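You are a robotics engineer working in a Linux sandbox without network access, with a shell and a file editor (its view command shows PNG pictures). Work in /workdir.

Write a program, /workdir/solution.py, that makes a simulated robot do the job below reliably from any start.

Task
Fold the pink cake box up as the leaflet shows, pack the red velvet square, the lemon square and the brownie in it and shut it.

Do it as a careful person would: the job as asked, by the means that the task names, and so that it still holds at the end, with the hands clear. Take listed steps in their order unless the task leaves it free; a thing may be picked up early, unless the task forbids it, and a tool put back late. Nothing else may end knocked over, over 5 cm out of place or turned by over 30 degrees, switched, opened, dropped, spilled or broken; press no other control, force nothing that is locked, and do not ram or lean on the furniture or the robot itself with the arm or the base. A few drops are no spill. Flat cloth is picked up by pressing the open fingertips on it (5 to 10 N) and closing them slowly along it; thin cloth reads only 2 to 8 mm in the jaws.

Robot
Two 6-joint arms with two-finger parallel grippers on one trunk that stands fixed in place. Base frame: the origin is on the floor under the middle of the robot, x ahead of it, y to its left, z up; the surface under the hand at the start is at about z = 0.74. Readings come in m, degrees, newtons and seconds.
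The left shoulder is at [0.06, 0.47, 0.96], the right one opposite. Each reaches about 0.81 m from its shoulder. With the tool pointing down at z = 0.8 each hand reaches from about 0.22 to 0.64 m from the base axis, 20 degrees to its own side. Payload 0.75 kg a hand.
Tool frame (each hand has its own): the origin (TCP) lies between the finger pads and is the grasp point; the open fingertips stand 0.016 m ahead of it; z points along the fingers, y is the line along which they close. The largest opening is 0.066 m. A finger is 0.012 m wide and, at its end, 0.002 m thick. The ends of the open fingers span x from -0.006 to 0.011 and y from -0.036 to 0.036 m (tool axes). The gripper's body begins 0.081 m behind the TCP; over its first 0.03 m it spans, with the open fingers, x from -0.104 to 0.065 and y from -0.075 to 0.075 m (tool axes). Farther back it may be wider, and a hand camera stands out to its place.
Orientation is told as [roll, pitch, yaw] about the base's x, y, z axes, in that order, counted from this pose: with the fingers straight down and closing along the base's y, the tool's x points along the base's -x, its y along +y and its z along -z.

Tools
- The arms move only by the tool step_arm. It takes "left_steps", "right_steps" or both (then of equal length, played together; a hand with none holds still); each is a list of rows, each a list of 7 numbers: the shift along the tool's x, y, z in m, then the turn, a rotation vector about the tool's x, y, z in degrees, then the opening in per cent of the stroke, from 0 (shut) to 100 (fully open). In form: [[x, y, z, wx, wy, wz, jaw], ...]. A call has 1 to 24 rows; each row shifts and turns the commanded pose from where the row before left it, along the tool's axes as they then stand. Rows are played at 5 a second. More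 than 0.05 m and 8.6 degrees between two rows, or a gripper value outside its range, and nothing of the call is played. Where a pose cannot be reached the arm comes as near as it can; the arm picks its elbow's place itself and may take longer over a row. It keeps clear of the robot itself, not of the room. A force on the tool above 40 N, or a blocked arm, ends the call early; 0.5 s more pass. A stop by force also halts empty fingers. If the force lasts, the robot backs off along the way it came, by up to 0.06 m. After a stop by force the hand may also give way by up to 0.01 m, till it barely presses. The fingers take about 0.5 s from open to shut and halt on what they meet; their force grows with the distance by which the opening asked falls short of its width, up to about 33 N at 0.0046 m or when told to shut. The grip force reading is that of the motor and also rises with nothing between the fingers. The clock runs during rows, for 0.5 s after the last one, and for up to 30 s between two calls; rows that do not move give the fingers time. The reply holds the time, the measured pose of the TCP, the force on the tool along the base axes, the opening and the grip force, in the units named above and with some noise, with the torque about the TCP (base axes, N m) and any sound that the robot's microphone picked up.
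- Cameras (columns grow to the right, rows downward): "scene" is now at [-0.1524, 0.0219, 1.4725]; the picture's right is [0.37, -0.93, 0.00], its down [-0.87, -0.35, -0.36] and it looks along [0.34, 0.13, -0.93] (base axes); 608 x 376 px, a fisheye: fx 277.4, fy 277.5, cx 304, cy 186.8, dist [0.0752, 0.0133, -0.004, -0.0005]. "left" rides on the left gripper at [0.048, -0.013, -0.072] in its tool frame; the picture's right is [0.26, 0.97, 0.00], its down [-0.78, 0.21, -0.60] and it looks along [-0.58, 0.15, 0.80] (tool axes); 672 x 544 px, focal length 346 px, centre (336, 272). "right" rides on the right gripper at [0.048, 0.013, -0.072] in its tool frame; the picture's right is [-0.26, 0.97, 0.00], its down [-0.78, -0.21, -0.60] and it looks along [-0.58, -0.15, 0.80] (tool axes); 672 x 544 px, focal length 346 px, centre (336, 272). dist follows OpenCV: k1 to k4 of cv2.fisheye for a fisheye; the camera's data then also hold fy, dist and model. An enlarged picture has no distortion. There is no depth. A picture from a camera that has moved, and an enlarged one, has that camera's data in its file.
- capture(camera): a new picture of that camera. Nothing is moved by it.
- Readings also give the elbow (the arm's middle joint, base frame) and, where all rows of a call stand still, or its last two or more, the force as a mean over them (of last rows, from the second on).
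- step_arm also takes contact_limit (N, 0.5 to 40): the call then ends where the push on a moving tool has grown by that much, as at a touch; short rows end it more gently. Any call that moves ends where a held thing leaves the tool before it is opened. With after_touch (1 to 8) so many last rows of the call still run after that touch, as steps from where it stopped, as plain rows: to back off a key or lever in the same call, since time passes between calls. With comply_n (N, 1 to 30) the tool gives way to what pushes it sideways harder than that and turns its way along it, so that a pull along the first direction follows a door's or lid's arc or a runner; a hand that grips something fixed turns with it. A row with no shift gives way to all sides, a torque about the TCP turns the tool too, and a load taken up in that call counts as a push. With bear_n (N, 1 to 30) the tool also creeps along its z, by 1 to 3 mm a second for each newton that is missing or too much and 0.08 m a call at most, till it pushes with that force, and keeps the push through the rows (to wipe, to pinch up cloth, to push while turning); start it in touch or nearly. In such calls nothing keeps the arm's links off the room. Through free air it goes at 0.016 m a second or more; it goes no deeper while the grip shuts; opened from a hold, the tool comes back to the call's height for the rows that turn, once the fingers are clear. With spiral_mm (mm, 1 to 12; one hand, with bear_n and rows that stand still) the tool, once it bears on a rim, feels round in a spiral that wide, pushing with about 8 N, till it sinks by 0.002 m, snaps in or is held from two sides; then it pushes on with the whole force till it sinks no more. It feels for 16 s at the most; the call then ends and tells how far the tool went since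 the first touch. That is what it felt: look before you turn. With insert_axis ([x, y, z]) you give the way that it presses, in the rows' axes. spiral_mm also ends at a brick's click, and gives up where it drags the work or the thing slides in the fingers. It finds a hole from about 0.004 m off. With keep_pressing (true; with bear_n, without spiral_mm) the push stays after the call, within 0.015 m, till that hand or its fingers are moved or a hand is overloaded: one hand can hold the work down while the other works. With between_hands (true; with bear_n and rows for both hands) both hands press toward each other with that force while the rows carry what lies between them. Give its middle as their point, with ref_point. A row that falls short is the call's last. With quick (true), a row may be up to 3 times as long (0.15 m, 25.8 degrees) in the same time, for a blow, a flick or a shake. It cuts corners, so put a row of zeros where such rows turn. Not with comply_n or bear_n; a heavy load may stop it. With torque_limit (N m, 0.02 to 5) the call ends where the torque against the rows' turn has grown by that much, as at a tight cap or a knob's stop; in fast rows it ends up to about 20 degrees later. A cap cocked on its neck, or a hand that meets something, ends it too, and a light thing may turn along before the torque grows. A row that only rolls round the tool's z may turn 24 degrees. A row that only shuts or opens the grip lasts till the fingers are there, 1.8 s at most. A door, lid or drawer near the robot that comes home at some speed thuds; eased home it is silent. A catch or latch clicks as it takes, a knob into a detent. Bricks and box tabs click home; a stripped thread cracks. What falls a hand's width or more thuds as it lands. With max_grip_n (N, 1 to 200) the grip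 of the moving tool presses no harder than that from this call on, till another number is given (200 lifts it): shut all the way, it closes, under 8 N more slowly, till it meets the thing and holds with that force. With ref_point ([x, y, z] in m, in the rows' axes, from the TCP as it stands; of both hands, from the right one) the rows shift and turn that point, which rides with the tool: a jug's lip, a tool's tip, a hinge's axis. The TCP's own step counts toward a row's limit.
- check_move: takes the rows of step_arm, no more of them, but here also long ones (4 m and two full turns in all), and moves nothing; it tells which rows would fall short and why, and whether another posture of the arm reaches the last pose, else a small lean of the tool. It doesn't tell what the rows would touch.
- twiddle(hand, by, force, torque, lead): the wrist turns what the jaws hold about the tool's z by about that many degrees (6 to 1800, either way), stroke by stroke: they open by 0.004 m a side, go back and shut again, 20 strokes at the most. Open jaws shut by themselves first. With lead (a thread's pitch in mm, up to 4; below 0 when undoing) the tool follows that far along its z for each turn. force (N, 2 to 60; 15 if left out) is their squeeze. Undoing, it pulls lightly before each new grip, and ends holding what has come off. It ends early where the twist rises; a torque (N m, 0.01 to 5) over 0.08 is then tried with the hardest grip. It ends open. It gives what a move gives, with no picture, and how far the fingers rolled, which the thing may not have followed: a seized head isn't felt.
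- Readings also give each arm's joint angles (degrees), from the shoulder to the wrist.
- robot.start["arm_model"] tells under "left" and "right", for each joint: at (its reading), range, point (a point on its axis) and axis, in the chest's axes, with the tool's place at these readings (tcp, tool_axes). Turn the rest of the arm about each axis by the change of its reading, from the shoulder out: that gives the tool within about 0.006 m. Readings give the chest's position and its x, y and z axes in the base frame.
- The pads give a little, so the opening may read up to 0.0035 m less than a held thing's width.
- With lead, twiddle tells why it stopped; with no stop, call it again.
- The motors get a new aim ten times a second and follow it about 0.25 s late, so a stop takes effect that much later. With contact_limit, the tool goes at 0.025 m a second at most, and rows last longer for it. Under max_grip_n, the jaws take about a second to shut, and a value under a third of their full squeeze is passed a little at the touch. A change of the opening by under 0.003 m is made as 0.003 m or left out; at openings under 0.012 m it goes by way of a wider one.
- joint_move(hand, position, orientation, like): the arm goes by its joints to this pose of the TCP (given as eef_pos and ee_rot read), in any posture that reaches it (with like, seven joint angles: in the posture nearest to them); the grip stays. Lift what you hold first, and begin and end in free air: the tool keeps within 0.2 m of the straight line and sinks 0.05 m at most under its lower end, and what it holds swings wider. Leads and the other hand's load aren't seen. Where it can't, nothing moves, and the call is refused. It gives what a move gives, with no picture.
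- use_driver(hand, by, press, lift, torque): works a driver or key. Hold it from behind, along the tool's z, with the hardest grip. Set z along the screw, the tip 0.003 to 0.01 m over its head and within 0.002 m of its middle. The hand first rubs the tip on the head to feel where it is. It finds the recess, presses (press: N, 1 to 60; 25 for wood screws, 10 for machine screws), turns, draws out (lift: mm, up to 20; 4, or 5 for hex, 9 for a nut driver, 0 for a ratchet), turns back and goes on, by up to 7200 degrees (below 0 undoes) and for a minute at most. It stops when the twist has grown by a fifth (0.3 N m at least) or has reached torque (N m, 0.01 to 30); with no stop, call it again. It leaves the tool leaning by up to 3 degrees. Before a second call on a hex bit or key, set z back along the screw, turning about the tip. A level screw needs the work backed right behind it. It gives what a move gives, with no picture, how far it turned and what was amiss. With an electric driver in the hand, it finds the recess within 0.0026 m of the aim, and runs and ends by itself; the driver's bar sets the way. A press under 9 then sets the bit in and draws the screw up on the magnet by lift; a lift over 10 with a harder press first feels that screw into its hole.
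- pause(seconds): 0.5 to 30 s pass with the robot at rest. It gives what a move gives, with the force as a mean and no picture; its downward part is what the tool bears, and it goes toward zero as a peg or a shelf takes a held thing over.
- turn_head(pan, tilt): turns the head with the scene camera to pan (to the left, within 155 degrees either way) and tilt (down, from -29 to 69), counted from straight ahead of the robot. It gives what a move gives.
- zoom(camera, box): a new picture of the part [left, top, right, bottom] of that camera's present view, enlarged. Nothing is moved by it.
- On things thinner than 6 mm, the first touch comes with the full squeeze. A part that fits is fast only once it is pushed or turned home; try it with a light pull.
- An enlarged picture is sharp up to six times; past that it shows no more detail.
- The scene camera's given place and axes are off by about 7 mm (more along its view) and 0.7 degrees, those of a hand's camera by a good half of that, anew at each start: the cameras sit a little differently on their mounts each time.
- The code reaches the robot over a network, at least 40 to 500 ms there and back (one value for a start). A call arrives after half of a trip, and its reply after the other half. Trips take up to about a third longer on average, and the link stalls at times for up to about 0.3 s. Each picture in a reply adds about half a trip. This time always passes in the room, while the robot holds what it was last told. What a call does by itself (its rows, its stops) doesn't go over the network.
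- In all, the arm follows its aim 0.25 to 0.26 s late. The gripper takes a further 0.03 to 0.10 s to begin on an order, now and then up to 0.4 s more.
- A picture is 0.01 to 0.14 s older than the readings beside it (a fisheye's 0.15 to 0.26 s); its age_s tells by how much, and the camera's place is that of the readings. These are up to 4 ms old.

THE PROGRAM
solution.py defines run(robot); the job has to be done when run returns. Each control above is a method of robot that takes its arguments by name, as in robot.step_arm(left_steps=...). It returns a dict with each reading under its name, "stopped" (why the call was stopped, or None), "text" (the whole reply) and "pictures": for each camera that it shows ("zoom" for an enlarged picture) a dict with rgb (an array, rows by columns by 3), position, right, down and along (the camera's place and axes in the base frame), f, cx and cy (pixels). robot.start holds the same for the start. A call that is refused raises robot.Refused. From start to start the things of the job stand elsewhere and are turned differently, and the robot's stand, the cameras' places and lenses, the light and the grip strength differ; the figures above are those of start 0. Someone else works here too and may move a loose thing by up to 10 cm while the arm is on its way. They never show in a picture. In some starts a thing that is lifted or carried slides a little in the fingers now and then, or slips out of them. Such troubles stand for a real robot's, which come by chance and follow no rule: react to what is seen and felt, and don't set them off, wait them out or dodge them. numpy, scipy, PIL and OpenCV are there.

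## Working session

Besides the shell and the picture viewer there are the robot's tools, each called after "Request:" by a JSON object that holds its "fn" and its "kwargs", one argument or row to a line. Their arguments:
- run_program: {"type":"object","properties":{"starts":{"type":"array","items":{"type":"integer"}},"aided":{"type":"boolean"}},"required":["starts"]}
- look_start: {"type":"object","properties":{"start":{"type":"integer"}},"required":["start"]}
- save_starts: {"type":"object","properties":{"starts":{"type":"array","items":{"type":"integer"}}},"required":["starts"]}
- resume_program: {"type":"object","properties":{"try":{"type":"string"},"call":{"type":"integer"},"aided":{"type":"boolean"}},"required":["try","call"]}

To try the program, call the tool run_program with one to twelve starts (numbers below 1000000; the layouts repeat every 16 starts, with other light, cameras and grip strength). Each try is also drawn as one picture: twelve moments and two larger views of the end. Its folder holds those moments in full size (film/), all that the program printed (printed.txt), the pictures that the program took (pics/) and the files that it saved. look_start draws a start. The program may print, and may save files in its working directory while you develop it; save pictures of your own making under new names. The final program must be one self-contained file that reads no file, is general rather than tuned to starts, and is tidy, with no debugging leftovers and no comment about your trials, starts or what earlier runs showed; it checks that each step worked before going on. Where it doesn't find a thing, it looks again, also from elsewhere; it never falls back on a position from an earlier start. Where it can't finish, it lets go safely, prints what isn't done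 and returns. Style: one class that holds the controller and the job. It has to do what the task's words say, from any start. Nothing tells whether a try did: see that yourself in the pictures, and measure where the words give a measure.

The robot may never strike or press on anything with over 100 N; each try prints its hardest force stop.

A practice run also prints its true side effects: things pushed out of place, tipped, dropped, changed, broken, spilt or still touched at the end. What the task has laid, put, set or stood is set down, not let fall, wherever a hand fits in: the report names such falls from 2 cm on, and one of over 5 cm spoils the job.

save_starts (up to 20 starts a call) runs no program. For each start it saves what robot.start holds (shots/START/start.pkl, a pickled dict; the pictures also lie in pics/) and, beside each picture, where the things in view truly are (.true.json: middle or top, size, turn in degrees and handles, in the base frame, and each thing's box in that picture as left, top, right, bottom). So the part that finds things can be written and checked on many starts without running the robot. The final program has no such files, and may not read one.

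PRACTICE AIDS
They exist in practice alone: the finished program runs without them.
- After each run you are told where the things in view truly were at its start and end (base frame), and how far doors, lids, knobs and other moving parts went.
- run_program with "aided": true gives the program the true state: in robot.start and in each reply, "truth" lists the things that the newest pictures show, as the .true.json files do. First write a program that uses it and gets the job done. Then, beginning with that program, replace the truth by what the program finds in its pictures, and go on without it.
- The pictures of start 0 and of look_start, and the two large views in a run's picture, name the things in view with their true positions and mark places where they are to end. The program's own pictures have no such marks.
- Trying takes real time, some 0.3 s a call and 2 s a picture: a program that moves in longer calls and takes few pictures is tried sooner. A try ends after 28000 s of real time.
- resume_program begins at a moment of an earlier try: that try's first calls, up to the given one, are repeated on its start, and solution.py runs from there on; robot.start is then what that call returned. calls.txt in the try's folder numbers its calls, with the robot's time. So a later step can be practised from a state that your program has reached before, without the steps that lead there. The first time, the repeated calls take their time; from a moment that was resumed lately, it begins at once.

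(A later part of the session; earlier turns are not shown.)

View /workdir/runs/099_start11/film.png

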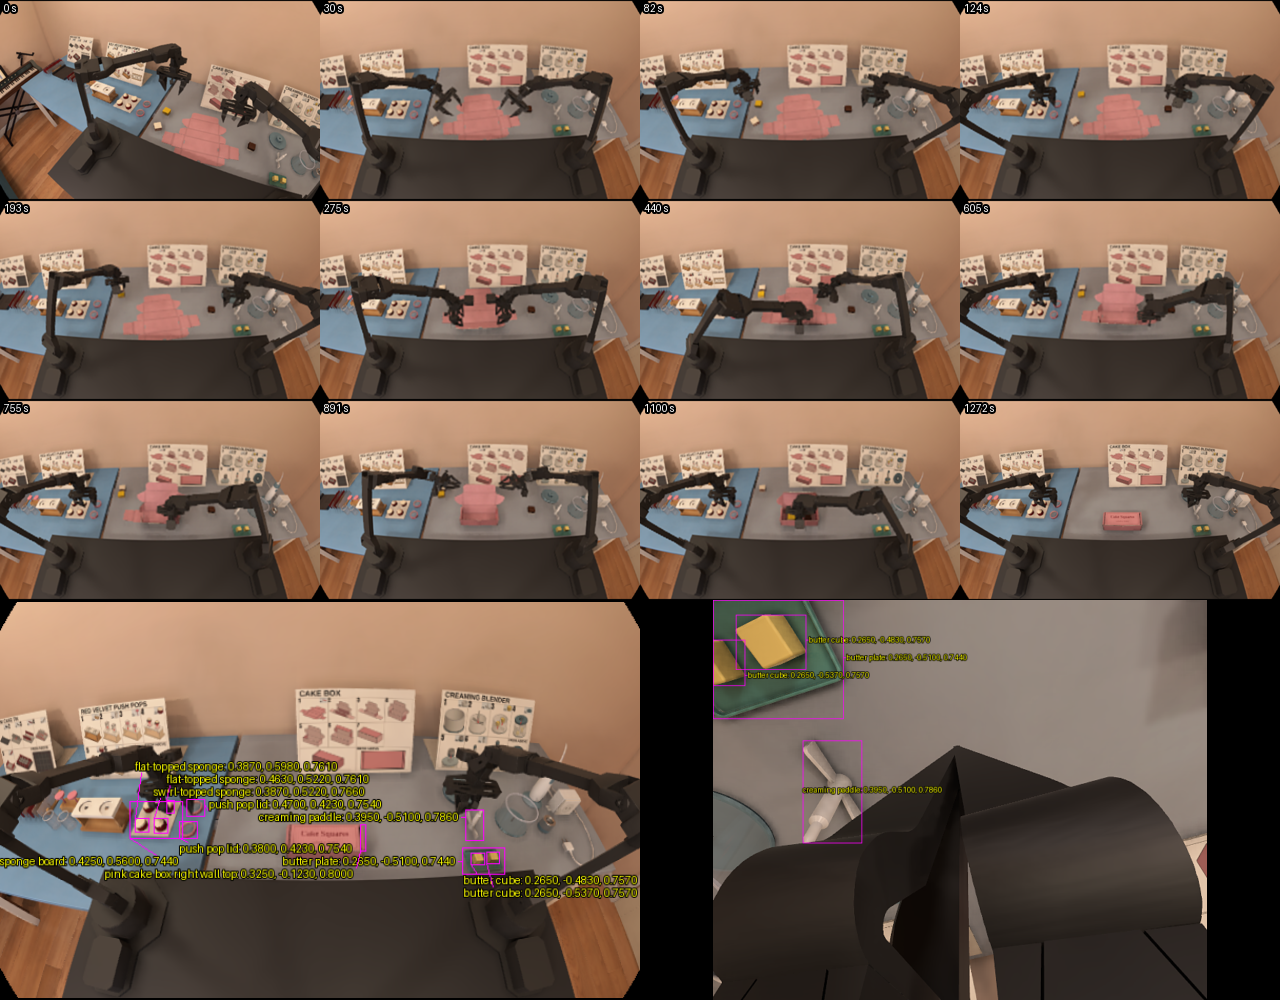

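```bash
cd /workdir && wc -l src/*.py
```

```text
  376 src/p1_head.py
  269 src/p2_arm.py
  254 src/p3_eyes.py
  432 src/p4_fold.py
  202 src/p5_cakes.py
  155 src/p6_job.py
 1688 total
```

```bash
cd /workdir && cat src/p1_head.py src/p2_arm.py
```

```text
"""Fold a roll-end cake box from its flat blank, pack three cake squares in it and shut it.

Frames. The base frame is in metres. The box frame is in millimetres: its origin is under the
middle of the box's floor, u points toward the lid, v to the left and z up. Hand motions are
written for the left hand in the box frame and are mirrored in v for the right hand.
A hinge angle is 0 when flat and 90 when its panel stands as in the finished box.
"""
import re
from collections import namedtuple
from types import SimpleNamespace

import cv2
import numpy as np
from scipy.spatial.transform import Rotation

BOTH = ('left', 'right')
SIDE = {'left': 1, 'right': -1}
OTHER = {'left': 'right', 'right': 'left'}
U, V, UP = np.eye(3)
ZERO = np.zeros(3)

TABLE = 0.74                            # m
CARD = 2.8                              # mm, thickness of the board
WORK_PLACE = np.array([0.37, 0., 0.])   # x, y (m) and heading (rad) at which the box is folded
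EAR_IN = 42                             # degrees; from there on the side wall pushes an ear home

STROKE = 66.                            # mm, widest opening of the jaws
TIP = np.array([0.0022, 0., 0.016])     # middle of the fingertips' ends, from the TCP
POINT_DOWN = np.diag([-1., 1., -1.])    # tool axes at roll = pitch = yaw = 0
JOINTS = [0, 1, 3, 4, 5, 6]             # those of the seven readings that move
STIFFNESS = np.array([70., 200., 260., 12., 40., 10.])              # N m / rad
FRICTION = np.radians([0.14, 0.9, 0.37, 0.14, 0.2, 0.15])           # lag of each joint
SAG = np.radians([0, 2.66, 1.45, 4.5, 2.6, 0])                      # for a metre of the weight's lever
# Spread of an arm's unknowns: joint offsets, tip offset, base offset, bending under its weight.
ARM_SPREAD = np.r_[np.radians([1, 1, 1, 2, 2, 3]), [0.003] * 3, [0.001] * 3, np.radians([1, 2, 5, 5])]

# Boxes that hold the open gripper: lowest and highest corner, from the fingertips (mm, tool axes).
GRIPPER = np.array([[(-12, -44, -22), (10, 44, 0)], [(-30, -62, -97), (27, 62, -35)],
                    [(-38, -75, -123), (22, 75, -97)], [(22, -24, -115), (66, 24, -92)],
                    [(-122, -22, -162), (-40, 22, -113)]])
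PLATFORM_EDGE = np.array([(.18, y, .83) for y in np.arange(-.6, .6, .01)])

# Where the hands' cameras view the flat blank from: u, v, z (mm), roll, pitch and spin (degrees).
SURVEY = [(-30, 130, 120, -10, 10, 0), (-30, 140, 80, -15, 20, -55), (0, 130, 100, -35, 15, -30),
          (20, 120, 90, -45, 0, 0), (-30, 110, 90, -40, -10, 30), (-50, 120, 110, -20, 0, 60),
          (-60, 120, 70, -10, 10, 20), (-60, 120, 100, -30, -15, -40)]

# A waypoint: middle of the fingertips (mm), tool axes, opening (mm), force (N) and moment (N m).
Way = namedtuple('Way', 'p R jaw force moment', defaults=(0., ZERO, ZERO))
Panel = namedtuple('Panel', 'parent pivot axis shape')
Camera = namedtuple('Camera', 'p R f centre')

# A cake square: its height (mm), its top's colour as a multiple of the table's, how far the tints
# of that colour may be off, and its slot in the box (left, right or middle).
Cake = namedtuple('Cake', 'height colour spread slot')
CAKES = {'lemon square': Cake(28, (1.57, 1.3, .29), (.4, .15, .45), 1),
         'brownie': Cake(25, (.51, .31, .21), (.45, .17, .22), -1),
         'red velvet square': Cake(30, (1.6, 1.47, 1.27), (.27, .08, .07), 0)}
CAKE_HALF = 23.                         # mm, half a square's side


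class Trouble(Exception):
    """A step can't go on as planned."""


def sind(a):
    return np.sin(np.radians(a))


def cosd(a):
    return np.cos(np.radians(a))


def unit(v):
    return np.asarray(v, float) / np.linalg.norm(v)


def expm(w):
    return cv2.Rodrigues(np.asarray(w, float))[0]


def logm(R):
    return Rotation.from_matrix(R).as_rotvec()


def turn(axis, degrees):
    return expm(np.asarray(axis) * np.radians(degrees))


def nearest_rotation(M):
    u, _, vt = np.linalg.svd(M)
    return u @ vt


def from_rpy(angles):
    return Rotation.from_euler('xyz', angles, degrees=True).as_matrix() @ POINT_DOWN


def to_rpy(R):
    return Rotation.from_matrix(R @ POINT_DOWN).as_euler('xyz', degrees=True)


def frame(z, y):
    """Tool axes with the fingers along z, closing as nearly as may be along y."""
    z = unit(z)
    y = unit(y - z * np.dot(y, z))
    return np.column_stack([np.cross(y, z), y, z])


def leaning(du, dv, x=None, y=None):
    """Tool axes with the wrist leaning off the vertical by du and dv degrees, and one more axis given."""
    tilt = np.hypot(du, dv) + 1e-9
    z = -np.array([du * sind(tilt) / tilt, dv * sind(tilt) / tilt, cosd(tilt)])
    return frame(z, np.cross(z, x) if y is None else y)


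def pinhole(picture):
    axes = nearest_rotation(np.column_stack([picture['right'], picture['down'], picture['along']]))
    return Camera(np.array(picture['position']), axes, picture['f'], np.array([picture['cx'], picture['cy']]))


def rays(cam, uv):
    return np.dstack([(uv - cam.centre) / cam.f, np.ones(uv.shape[:2])]) @ cam.R.T


def project(cam, X):
    """Pixels of the points X in a pinhole camera."""
    Y = (X - cam.p) @ cam.R
    return cam.centre + cam.f * Y[..., :2] / np.maximum(Y[..., 2:], 1e-3)


def sample(image, uv):
    uv = (uv - .5).astype('f4')
    return cv2.remap(image, uv[..., 0], uv[..., 1], cv2.INTER_LINEAR, borderMode=cv2.BORDER_REPLICATE)


def blur(image, sigma):
    return cv2.GaussianBlur(np.asarray(image, 'f4'), (0, 0), sigma)


def disc(size):
    return cv2.getStructuringElement(cv2.MORPH_ELLIPSE, (size, size))


def arc(u, v, radius, angles):
    return [(u + radius * cosd(a), v + radius * sind(a)) for a in angles]


def blank_panels():
    """The panels of the flat blank, each after the one it hangs on."""
    def whole(half):
        return half + [(u, -v) for u, v in half[::-1] if v]

    panels = {
        'base': (None, (0, 0), V, whole([(-44, 108), (44, 108)])),
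        'front': ('base', (-44, 0), V, whole(arc(-102, 0, 11, range(0, 91, 30)) + [(-102, 105), (-44, 105)])),
        'back': ('base', (44, 0), -V, whole([(44, 105), (102, 105)])),
        'lid': ('back', (102, 0), -V, whole([(102, 97.2), (186.2, 97.2)])),
        'flap': ('lid', (186.2, 0), -V, whole([(186.2, 92)] + arc(216.3, 70.5, 21.5, range(90, -1, -18))))}
    ear = [(47.2, 105), (47.2, 140.5), (50.8, 144), (84.3, 144), (99.3, 119), (99.3, 105)]
    wing = [(104.6, 97.2), (105.7, 106), (109.3, 115), (122.3, 131), (141, 145), (162.8, 145), (178.8, 97.2)]
    for side, g in SIDE.items():
        for name, parent, shape in [
                ('front ear', 'front', [(-u, v) for u, v in ear[::-1]]),
                ('back ear', 'back', ear),
                ('wing', 'lid', wing),
                ('outer', 'base', [(-45.3, 108), (-45.3, 166), (45.3, 166), (45.3, 108)]),
                ('top', side + ' outer', [(-41.6, 166), (-41.6, 173), (41.6, 173), (41.6, 166)]),
                ('inner', side + ' top', [(-41.6, 173), (-38.6, 227.6), (38.6, 227.6), (41.6, 173)])]:
            panels[f'{side} {name}'] = (parent, (0, g * shape[0][1]), g * U, [(u, g * v) for u, v in shape][::g])
    return {name: Panel(parent, np.array([*pivot, CARD / 2]), axis, np.array(shape, float))
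            for name, (parent, pivot, axis, shape) in panels.items()}


PANELS = blank_panels()
HINGES = list(PANELS)[1:]


def panel_poses(angles):
    """For each panel the rotation and shift that take it from the flat blank to the box frame."""
    poses = {'base': (np.eye(3), ZERO)}
    for name in HINGES:
        panel = PANELS[name]
        R, t = poses[panel.parent]
        Q = turn(panel.axis, angles.get(name, 0))
        poses[name] = (R @ Q, t + R @ (panel.pivot - Q @ panel.pivot))
    return poses


def side_point(outer, top, inner, r, gap=0.):
    """The point on the left inner wall's lower face that lies r mm from its crease, and the wall's normal."""
    R, t = panel_poses({'left outer': outer, 'left top': top, 'left inner': inner})['left inner']
    return R @ [0, 173 + r, -gap] + t, R[:, 2]


def blank_map():
    """A map of the flat blank, two cells a millimetre, that holds each panel's number plus one."""
    cells = np.zeros((1000, 1000), 'u1')
    for k, panel in enumerate(PANELS.values()):
        cv2.fillPoly(cells, [np.int32((panel.shape[:, ::-1] * 2 + 499.5) * 16)], k + 1, shift=4)
    return cells


BLANK_MAP = blank_map()


def panel_at(P):
    cell = np.clip(P[..., :2] * 2 + 500, 0, 999).astype(int)
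    return BLANK_MAP[cell[..., 0], cell[..., 1]].astype(int) - 1


def cut_edges():
    """Points along the blank's cut edges, with their outward normals, lengths and panels."""
    rows = []
    for k, panel in enumerate(PANELS.values()):
        for a, b in zip(panel.shape, np.roll(panel.shape, -1, 0)):
            length = np.linalg.norm(b - a)
            count = int(length / 4) + 1
            normal = np.array([a[1] - b[1], b[0] - a[0]]) / length
            for j in range(count):
                p = a + (b - a) * (j + .5) / count
                if panel_at(p + normal) < 0:
                    rows.append([*p, CARD / 2, *normal, 0, length / count, k])
    rows = np.array(rows)
    return SimpleNamespace(p=rows[:, :3], normal=rows[:, 3:6], length=rows[:, 6], panel=rows[:, 7].astype(int))


CUTS = cut_edges()


def draw_card(cam, angles, shape):
    """The box at half the picture's size: 1 on its pink faces, 0 beside it and on its cut edges."""
    poses = panel_poses(angles).values()
    image = np.zeros(np.multiply(shape, 4), 'u1')
    for (R, t), panel in zip(poses, PANELS.values()):
        flat = panel.shape @ R.T[:2] + t
        uv = project(cam, np.vstack([flat, flat + CARD * R[:, 2]]))
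        cv2.fillConvexPoly(image, cv2.convexHull(np.int32((uv * 2 - .5) * 16)), 255, shift=4)
    image = cv2.resize(image, shape[::-1], interpolation=cv2.INTER_AREA).astype('f4') / 255
    R, t = map(np.array, zip(*poses))
    X = np.einsum('nij,nj->ni', R[CUTS.panel], CUTS.p) + t[CUTS.panel]
    distance = np.linalg.norm(cam.p - X, axis=1)
    ray = (cam.p - X) / distance[:, None]
    facing = np.einsum('nij,nj,ni->n', R[CUTS.panel], CUTS.normal, ray)
    area = facing * CUTS.length * CARD * (cam.f / distance / 2) ** 2
    X, ray, area = X[area > 0], ray[area > 0], area[area > 0]
    start, way = (X - t[:, None]) @ R, ray @ R
    reach = (CARD / 2 - start[..., 2]) / (way[..., 2] + 1e-9)
    hidden = ((reach > 1) & (panel_at(start + reach[..., None] * way) == np.arange(len(R))[:, None])).any(0)
    cell, part = np.divmod(np.clip(project(cam, X[~hidden]) / 2 - .5, 0, np.subtract(shape[::-1], 2)), 1)
    for corner in ((0, 0), (0, 1), (1, 0), (1, 1)):
        col, row = (cell.astype(int) + corner).T
        np.subtract.at(image, (row, col), area[~hidden] * np.abs(1 - part - corner).prod(1))
    return image


def halved(image):
    return cv2.resize(np.float32(image), (image.shape[1] // 2, image.shape[0] // 2), interpolation=cv2.INTER_AREA)


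def pinkness(rgb):
    """At half size: how pink each pixel is, whatever its shade, and where no black arm is in the way."""
    smooth = blur(rgb, .8)
    r, g, b = smooth.transpose(2, 0, 1)
    excess = (r - g * np.percentile((r / (g + 1))[g > 50], 30)) * (b > .55 * g)
    level = np.percentile(excess, 95)
    around = np.maximum(cv2.dilate(excess, disc(5)), cv2.morphologyEx(excess, cv2.MORPH_CLOSE, disc(11)))
    pink = np.clip((excess / np.maximum(around, .45 * level) - .15) / .7, 0, 1)
    black = cv2.morphologyEx(np.uint8(smooth.max(2) < .42 * np.percentile(r, 60)), cv2.MORPH_OPEN, disc(11))
    return halved(pink), 1 - halved(cv2.dilate(black, disc(13)))


def table_grid(spacing, height=0.):
    """Points of the base frame, so many mm apart and above the table, over the part that the job uses."""
    x, y = np.mgrid[160:700:spacing, -520:460:spacing]
    return np.dstack([x, y, np.full(x.shape, height)]) / 1000 + UP * TABLE


def tints(rgb):
    """Brightness and two colour ratios, on a log scale."""
    r, g, b = np.moveaxis(np.log(np.minimum(rgb, 255) + 12.), -1, 0)
    return np.stack([g, r - g, g - b], -1)


def likeness(rgb, colour, spread):
    return np.exp(-.5 * (((tints(rgb) - tints(colour)) / spread) ** 2).sum(-1)).astype('f4')


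def in_picture(uv, image):
    return ((uv > 0) & (uv < image.shape[1::-1])).all(-1)


def table_colour(cam, rgb):
    """The colour of the table before the robot: of what isn't dark there, the less red part."""
    cells = table_grid(4)
    uv = project(cam, cells)
    pixels = sample(rgb, uv)[in_picture(uv, rgb) & (np.abs(cells - (.43, -.07, 0))[..., :2] < (.19, .35)).all(-1)]
    pixels = pixels[pixels[:, 1] > .6 * np.percentile(pixels[:, 1], 75)]
    ratio = pixels[:, 0] / pixels[:, 1]
    return np.median(pixels[ratio < 1.05 * np.percentile(ratio, 25)], 0)


def cake_outline(pose, z, half=CAKE_HALF):
    """Points of the base frame round a square, z mm above the table, for one pose or many."""
    pose = np.asarray(pose)[..., None]
    points = np.outer(1j ** np.arange(4), half + 1j * np.linspace(-16, 16, 5)).ravel() / 1000
    points = pose[..., 0, :] + 1j * pose[..., 1, :] + np.exp(1j * pose[..., 2, :]) * points
    return np.stack(np.broadcast_arrays(points.real, points.imag, TABLE + z / 1000), -1)


def fit_cake(cake, cam, rgb, pose, floor):
    """The pose, near the given one, at which a cake's top and outline show clearly; else None."""
    top = floor + cake.height
    middle = sample(rgb, project(cam, cake_outline(pose * [1, 1, 0], top, 0)[None]))
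    alike = likeness(rgb, np.median(middle[0], 0), cake.spread)
    for steps in ([.003, .003, .1], [.0006, .0006, .02]):
        poses = pose + np.mgrid[-8:9, -8:9, -8:9].reshape(3, -1).T * steps
        edge = cake_outline(poses, top)
        facing = ((cake_outline(poses, top, CAKE_HALF + 1) - edge) * (cam.p - edge)).sum(-1) > 0
        scores = []
        for margin in (1.5, 3.5, 6):
            inner = project(cam, cake_outline(poses, top, CAKE_HALF - margin))
            outer = project(cam, cake_outline(poses, top - facing * cake.height, CAKE_HALF + margin))
            scores.append((sample(alike, inner) - sample(alike, outer)).mean(1))
        best = np.sum(scores, 0).argmax()
        pose = poses[best]
    if scores[-1][best] > .62 and in_picture(outer[best], rgb).all():
        return pose


def descend(model, view, x, prior, spread, steps, blurs):
    """Gauss-Newton, from coarse to fine, on the difference between model(x) and the view's pinkness."""
    for sigma in blurs:
        def residuals(x):
            return blur((model(x) - view.pink) * view.weight, sigma)[::2, ::2].ravel()

        r, h = residuals(x), steps * sigma / 1.5
        J = np.array([residuals(x + e * h) - r for e in np.eye(len(x))]).T / h
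        used = np.abs(J).sum(1) > 1e-5
        J = J[used]
        for k in range(3):
            r = (residuals(x) if k else r)[used]
            weighted = J.T * (6 / sigma / (1 + (r / .4) ** 2))
            x = x - np.linalg.solve(weighted @ J + np.diag(spread ** -2.), weighted @ r + (x - prior) / spread ** 2)
< truncated lines 345-353 >
...x = np.zeros(6), np.diag(np.array(spread) ** -2.), np.arange(len(X))
    for reach in reaches:
        cam = moved(x)
        uv = project(cam, X)
        normal = (project(cam, X + along * 1e-4) - uv)[:, ::-1] * [-1, 1]
        normal /= np.linalg.norm(normal, axis=1, keepdims=True) + 1e-12
        normal *= np.sign(((project(cam, X + out * 1e-3) - uv) * normal).sum(1, keepdims=True))
        offsets = np.arange(-reach - 1, reach + 1.1, .5)
        steps = contrast(uv[:, None] + normal[:, None] * offsets[:, None])
        offsets = offsets[2:-2]
        k = np.clip((steps * np.exp(-.5 * (offsets / reach) ** 2)).argmax(1), 1, len(offsets) - 2)
        before, peak, after = (steps[index, k + j] for j in (-1, 0, 1))
        shift = offsets[k] + np.clip(.25 * (before - after) / np.minimum(before - 2 * peak + after, -1e-3), -.5, .5)
        found = (peak > 15) & ((X - cam.p) @ cam.R[:, 2] > .03)
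        J = np.column_stack([((project(moved(x + e * 1e-5), X) - uv) * normal).sum(1) / 1e-5 for e in np.eye(6)])
        dx, scale = np.zeros(6), max(reach / 5, .6)
        for _ in range(6):
            weighted = J.T * (found / (scale ** 2 + (shift - J @ dx) ** 2))
            dx = np.linalg.solve(weighted @ J + stay, weighted @ shift - stay @ x)
        x = x + dx
    return SimpleNamespace(cam=moved(x), found=found.sum(), matched=(found & (np.abs(shift - J @ dx) < 1.5)).sum(),
                           covariance=2 * np.linalg.inv(weighted @ J + stay))


def touching(p, R, toward, jaw=0., force=ZERO):
    """The waypoint that puts at p that corner of the fingertips which is foremost along `toward`."""
    corner = np.clip(8 * R.T @ unit(toward), -1, 1) * [4.9, 2.2 + jaw / 2, 0]
    return Way(np.asarray(p, float) - R @ corner, R, jaw, np.asarray(force, float))


def drawn_back(way, distance):
    """The same waypoint, unloaded and that far back along the fingers."""
    return Way(way.p - way.R[:, 2] * distance, way.R, way.jaw)


class CakeBoxJob:
    """The controller of both arms, their eyes and the job itself."""

    def __init__(self, robot):
        self.robot = robot
        self.reply = robot.start
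        self.clicked = dict.fromkeys(BOTH, False)
        self.pressed = dict.fromkeys(BOTH, 0)
        self.box = WORK_PLACE.copy()
        self.angle = dict.fromkeys(HINGES, 0.)
        self.expected = {}
        self.locked = set()
        self.cakes = {}
        self.carrying = False
        self.head = SimpleNamespace(fisheye=None, error=np.zeros(6), backdrop=None)
        self.arm = {}
        chest = np.array(robot.start['chest position'])
        for hand in BOTH:
            model = robot.start['arm_model'][hand]
            arm = self.arm[hand] = SimpleNamespace(
                q0=np.radians(model['at'])[JOINTS], limits=np.radians(model['range'])[JOINTS],
                points=np.array(model['point'])[JOINTS] + chest,
                axes=np.array([unit(model['axis'][i]) for i in JOINTS]),
                tcp=np.array(model['tcp']) + chest, tool=nearest_rotation(np.array(model['tool_axes']).T),
                errors=np.zeros(len(ARM_SPREAD)), lead={1: FRICTION, -1: -FRICTION}, camera=None, jaw=STROKE)
            self.take_over(hand)

    # ------------------------------------------------------------------ kinematics

    def nominal(self, hand, q):
        """The TCP, the tool axes and the joints' points and axes as the robot itself reckons them."""
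        arm = self.arm[hand]
        R, t = np.eye(3), ZERO
        points, axes = np.empty((2, 6, 3))
        for i in range(6):
            points[i], axes[i] = R @ arm.points[i] + t, R @ arm.axes[i]
            R = R @ expm(arm.axes[i] * (q[i] - arm.q0[i]))
            t = points[i] - R @ arm.points[i]
        return R @ arm.tcp + t, R @ arm.tool, points, axes

    def levers(self, hand, q):
        """The lever that the arm's weight has about each joint."""
        p, R, points, axes = self.nominal(hand, q)
        reach = np.array([points[4]] * 3 + [p - .09 * R[:, 2]] * 3) - points
        return axes[:, 0] * reach[:, 1] - axes[:, 1] * reach[:, 0]

    def actual(self, hand, q, errors=None):
        """Like nominal, but for the fingertips and with the arm's measured errors."""
        e = self.arm[hand].errors if errors is None else errors
        p, R, points, axes = self.nominal(hand, q + e[:6] + np.r_[0, e[12:16], 0] * self.levers(hand, q))
        return p + R @ (e[6:9] + TIP) + e[9:12], R, points, axes

    def sag(self, hand, q):
        """How far each joint hangs off its command."""
        return -SAG * self.levers(hand, q)

    def inverse(self, hand, p, R, q):
        """The joints near q that put the fingertips at p, R, and the miss, in which a degree is half a mm."""
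        low, high = self.arm[hand].limits.T
        for _ in range(40):
            t, Q, points, axes = self.actual(hand, q)
            miss = np.r_[p - t, .2 * logm(R @ Q.T)]
            if np.linalg.norm(miss) < 3e-5:
                break
            J = np.vstack([np.cross(axes, t - points).T, .2 * axes.T])
            dq = np.linalg.solve(J.T @ J + 2e-5 * np.eye(6), J.T @ miss)
            q = np.clip(q + dq * min(1, .3 / np.abs(dq).max()), low + .04, high - .04)
        return q, np.linalg.norm(np.r_[miss[:3], miss[3:] / 7])

    def posture(self, hand, p, R):
        """The joints for a pose, with the forearm twisted least."""
        found = [self.inverse(hand, p, R, np.r_[np.radians([45, 10, 85, 0, 60]), roll]) for roll in (-2, 0, 2)]
        q, miss = min(found, key=lambda f: f[1] + 1e-4 * abs(f[0][3]))
        if miss > .003:
            raise Trouble('a pose is out of reach')
        return q

    def joints(self, hand):
        """The joint readings, sharpened by the finer reading of the tool's pose."""
        q = np.radians(self.reply[hand + '_joint angles'])[JOINTS]
        p, R, points, axes = self.nominal(hand, q)
        J = np.vstack([5 * np.cross(axes, p - points).T, axes.T])
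        miss = np.r_[5 * (self.reply[hand + '_eef_pos'] - p), logm(from_rpy(self.reply[hand + '_ee_rot']) @ R.T)]
        return q + np.linalg.solve(J.T @ J + np.eye(6), J.T @ miss)

    def box_frame(self, box=None):
        x, y, heading = self.box if box is None else box
        return np.array([x, y, TABLE]), expm(UP * heading)

    def to_base(self, hand, way, box=None):
        origin, axes = self.box_frame(box)
        mirror = np.diag([1., SIDE[hand], 1.])
        axes = axes @ mirror
        return Way(origin + axes @ way.p / 1000, axes @ way.R @ mirror, way.jaw,
                   axes @ way.force, axes @ way.moment * SIDE[hand])

    def to_box(self, hand, q):
        origin, axes = self.box_frame()
        mirror = np.diag([1., SIDE[hand], 1.])
        p, R = self.actual(hand, q)[:2]
        return Way(mirror @ axes.T @ (p - origin) * 1000, mirror @ axes.T @ R @ mirror, self.arm[hand].jaw)

    def aim(self, hand):
        """The waypoint at which the hand was last told to be, without its load."""
        return self.to_box(hand, self.arm[hand].q)

    def reached(self, hand):
        """The waypoint at which the hand really is."""
        return self.to_box(hand, self.joints(hand))

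    def opening(self, hand):
        return self.reply[hand + '_opening'] * 1000

    # ------------------------------------------------------------------ motion

    def take_over(self, hand):
        """Start afresh from where the arm stands."""
        arm = self.arm[hand]
        arm.q = self.joints(hand)
        arm.command = self.nominal(hand, arm.q + (arm.lead[1] + arm.lead[-1]) / 2 - self.sag(hand, arm.q))[:2]
        arm.load, arm.sense = np.zeros((2, 6))

    def anchor(self, hand):
        """Make the robot's commanded pose the very one on record here."""
        arm = self.arm[hand]
        p, R = arm.command
        self.reply = self.robot.joint_move(hand=hand, position=p.tolist(), orientation=to_rpy(R).tolist(),
                                           like=np.degrees(np.insert(arm.q, 2, 0)).tolist())

    def rows(self, hand, path):
        """Rows for step_arm that lead by the joints' sag, their friction and the wanted load."""
        arm = self.arm[hand]
        rows = []
        for q, jaw, load in path:
            arm.sense = np.where(np.abs(q - arm.q) > np.radians(.03), np.sign(q - arm.q), arm.sense)
            arm.q, arm.jaw, arm.load = q, jaw, load
            tip, _, points, axes = self.actual(hand, q)
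            push = (np.cross(axes, tip - points) @ load[:3] + axes @ load[3:]) / STIFFNESS
            lead = (arm.lead[1] * (1 + arm.sense) + arm.lead[-1] * (1 - arm.sense)) / 2
            p, R = self.nominal(hand, q + push + lead - self.sag(hand, q))[:2]
            at, C = arm.command
            shift, spin = C.T @ (p - at), logm(C.T @ R)
            share = 1 / max(1, np.linalg.norm(shift) / .0495, np.linalg.norm(spin) / .149)
            row = np.round(np.r_[shift * share, np.degrees(spin * share), np.clip(jaw / STROKE, 0, 1) * 100], 5)
            arm.command = (at + C @ row[:3], C @ expm(np.radians(row[3:6])))
            rows.append(row.tolist())
        return rows

    def play(self, paths, hold=0, **options):
        """Play joint paths together. A stop is Trouble, but after a lost grip on the card the paths go on."""
        count = max(map(len, paths.values())) + hold
        paths = {hand: path + path[-1:] * (count - len(path)) for hand, path in paths.items()}
        done = 0
        while done < count:
            rows = {hand + '_steps': self.rows(hand, path[done:done + 24]) for hand, path in paths.items()}
            self.reply = self.robot.step_arm(**rows, **options)
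            if 'click' in (self.reply.get('heard') or ''):
                self.clicked.update(dict.fromkeys(paths, True))
            why = self.reply['stopped']
            row = re.search(r'row (\d+)', why or '')
            done = min(done + (max(int(row[1]), 1) if row else 24), count)
            if why:
                for hand in BOTH:
                    self.take_over(hand)
                for hand, path in paths.items():
                    self.arm[hand].jaw = path[done - 1][1]
                for hand in BOTH:
                    self.anchor(hand)
                if self.carrying or 'left the tool' not in why:
                    raise Trouble('the arm was stopped: ' + why)

    def line(self, hand, goals, step, ang, start=None):
        """A joint path along straight lines through waypoints in the base frame."""
        arm = self.arm[hand]
        q, jaw, load = start or (arm.q, arm.jaw, arm.load)
        p, R = self.actual(hand, q)[:2]
        path = []
        for goal in goals:
            spin, end = logm(R.T @ goal.R), np.r_[goal.force, goal.moment]
            count = int(max(np.linalg.norm(goal.p - p) * 1000 / step, np.degrees(np.linalg.norm(spin)) / ang) - .01) + 1
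            for k in np.arange(1, count + 1) / count:
                q, miss = self.inverse(hand, p + (goal.p - p) * k, R @ expm(spin * k), q)
                if miss > .003:
                    raise Trouble('a path is out of reach')
                path.append((q, jaw + (goal.jaw - jaw) * k, load + (end - load) * k))
            p, R, jaw, load = goal.p, goal.R, goal.jaw, end
        return path

    @staticmethod
    def each(hands, plan):
        """Pairs of a hand and its plan; the plan is the same for all, or a function of the hand."""
        return [(hand, plan(hand) if callable(plan) else plan) for hand in BOTH if hand in hands]

    def go(self, hands, ways, step=25, ang=5, hold=0, **options):
        """Move along straight lines, by at most step mm and ang degrees a row, then hold for some rows."""
        self.play({hand: self.line(hand, [self.to_base(hand, way) for way in plan], step, ang)
                   for hand, plan in self.each(hands, ways)}, hold, **options)

    def fly(self, hands, way, height, box=None):
        """Rise to that height, cross over while the hand turns by its joints, and come down on the waypoint."""
        paths = {}
        for hand, plan in self.each(hands, way):
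            arm = self.arm[hand]
            arm.lead = {1: FRICTION, -1: -FRICTION}
            goal = self.to_base(hand, plan, box)
            here, R = self.actual(hand, arm.q)[:2]
            start, end = (np.r_[p[:2], max(p[2], TABLE + height / 1000)] for p in (here, goal.p))
            path = self.line(hand, [Way(start, R, arm.jaw)], 40, 8)
            q0, q1 = path[-1][0], self.posture(hand, end, goal.R)
            count = int(max(np.abs(q1 - q0).max() / .11, np.linalg.norm(end - start) / .035, 2)) + 1
            for k in np.arange(1, count + 1) / count:
                q = q0 + (q1 - q0) * k
                q = self.inverse(hand, start + (end - start) * k, self.actual(hand, q)[1], q)[0]
                path.append((q, goal.jaw, np.zeros(6)))
            paths[hand] = path + self.line(hand, [goal], 30, 8, path[-1])
        self.play(paths, 1)

    def settle(self, hands, within=1.2, rounds=4):
        """In free air, correct each joint's lead until the fingertips stand within so many mm of their aim."""
        for _ in range(rounds):
            paths = {}
            for hand, arm in self.each(hands, self.arm.get):
                q = self.joints(hand)
                if np.linalg.norm(self.to_box(hand, q).p - self.aim(hand).p) < within:
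                    continue
                lag = arm.q - q
                off = np.abs(lag) > np.radians([.04, .04, .06, .12, .12, .3])
                for sense in (1, -1):
                    arm.lead[sense] = arm.lead[sense] + .8 * np.clip(lag, -.01, .01) * (arm.sense == sense) * off
                arm.sense = np.where(off, np.sign(lag), arm.sense)
                paths[hand] = [(arm.q, arm.jaw, arm.load)]
            if not paths:
                return
            self.play(paths, 1)

    def set_jaws(self, hands, jaw, hold, **options):
        """Take the load off where the hands stand, and open or shut them."""
        self.go(hands, lambda hand: [self.aim(hand)._replace(jaw=jaw)], hold=hold, **options)

    def let_go(self, hands, jaw, distance):
        self.set_jaws(hands, jaw, 2)
        self.go(hands, lambda hand: [drawn_back(self.aim(hand), distance)])

    def rise(self, hands, height):
        self.go(hands, lambda hand: [self.aim(hand)._replace(p=self.aim(hand).p + UP * height)], step=10)

    def rest(self, hands=BOTH):
        """Take the hands to the sides, out of the head camera's way."""
        self.fly(hands, lambda hand: Way(np.array([-40., 370, 160]), leaning(0, 5, x=-U), self.arm[hand].jaw),
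                 100, WORK_PLACE)

    def back_off(self):
        """Free the hands that are at work from whatever they hold or touch."""
        hands = [hand for hand in BOTH if abs(self.aim(hand).p[1]) < 330]
        if hands:
            self.go(hands, lambda hand: [self.aim(hand)._replace(jaw=min(self.opening(hand) + 22, STROKE))], hold=4)
            self.go(hands, lambda hand: [drawn_back(self.aim(hand), 50)], step=10)
```

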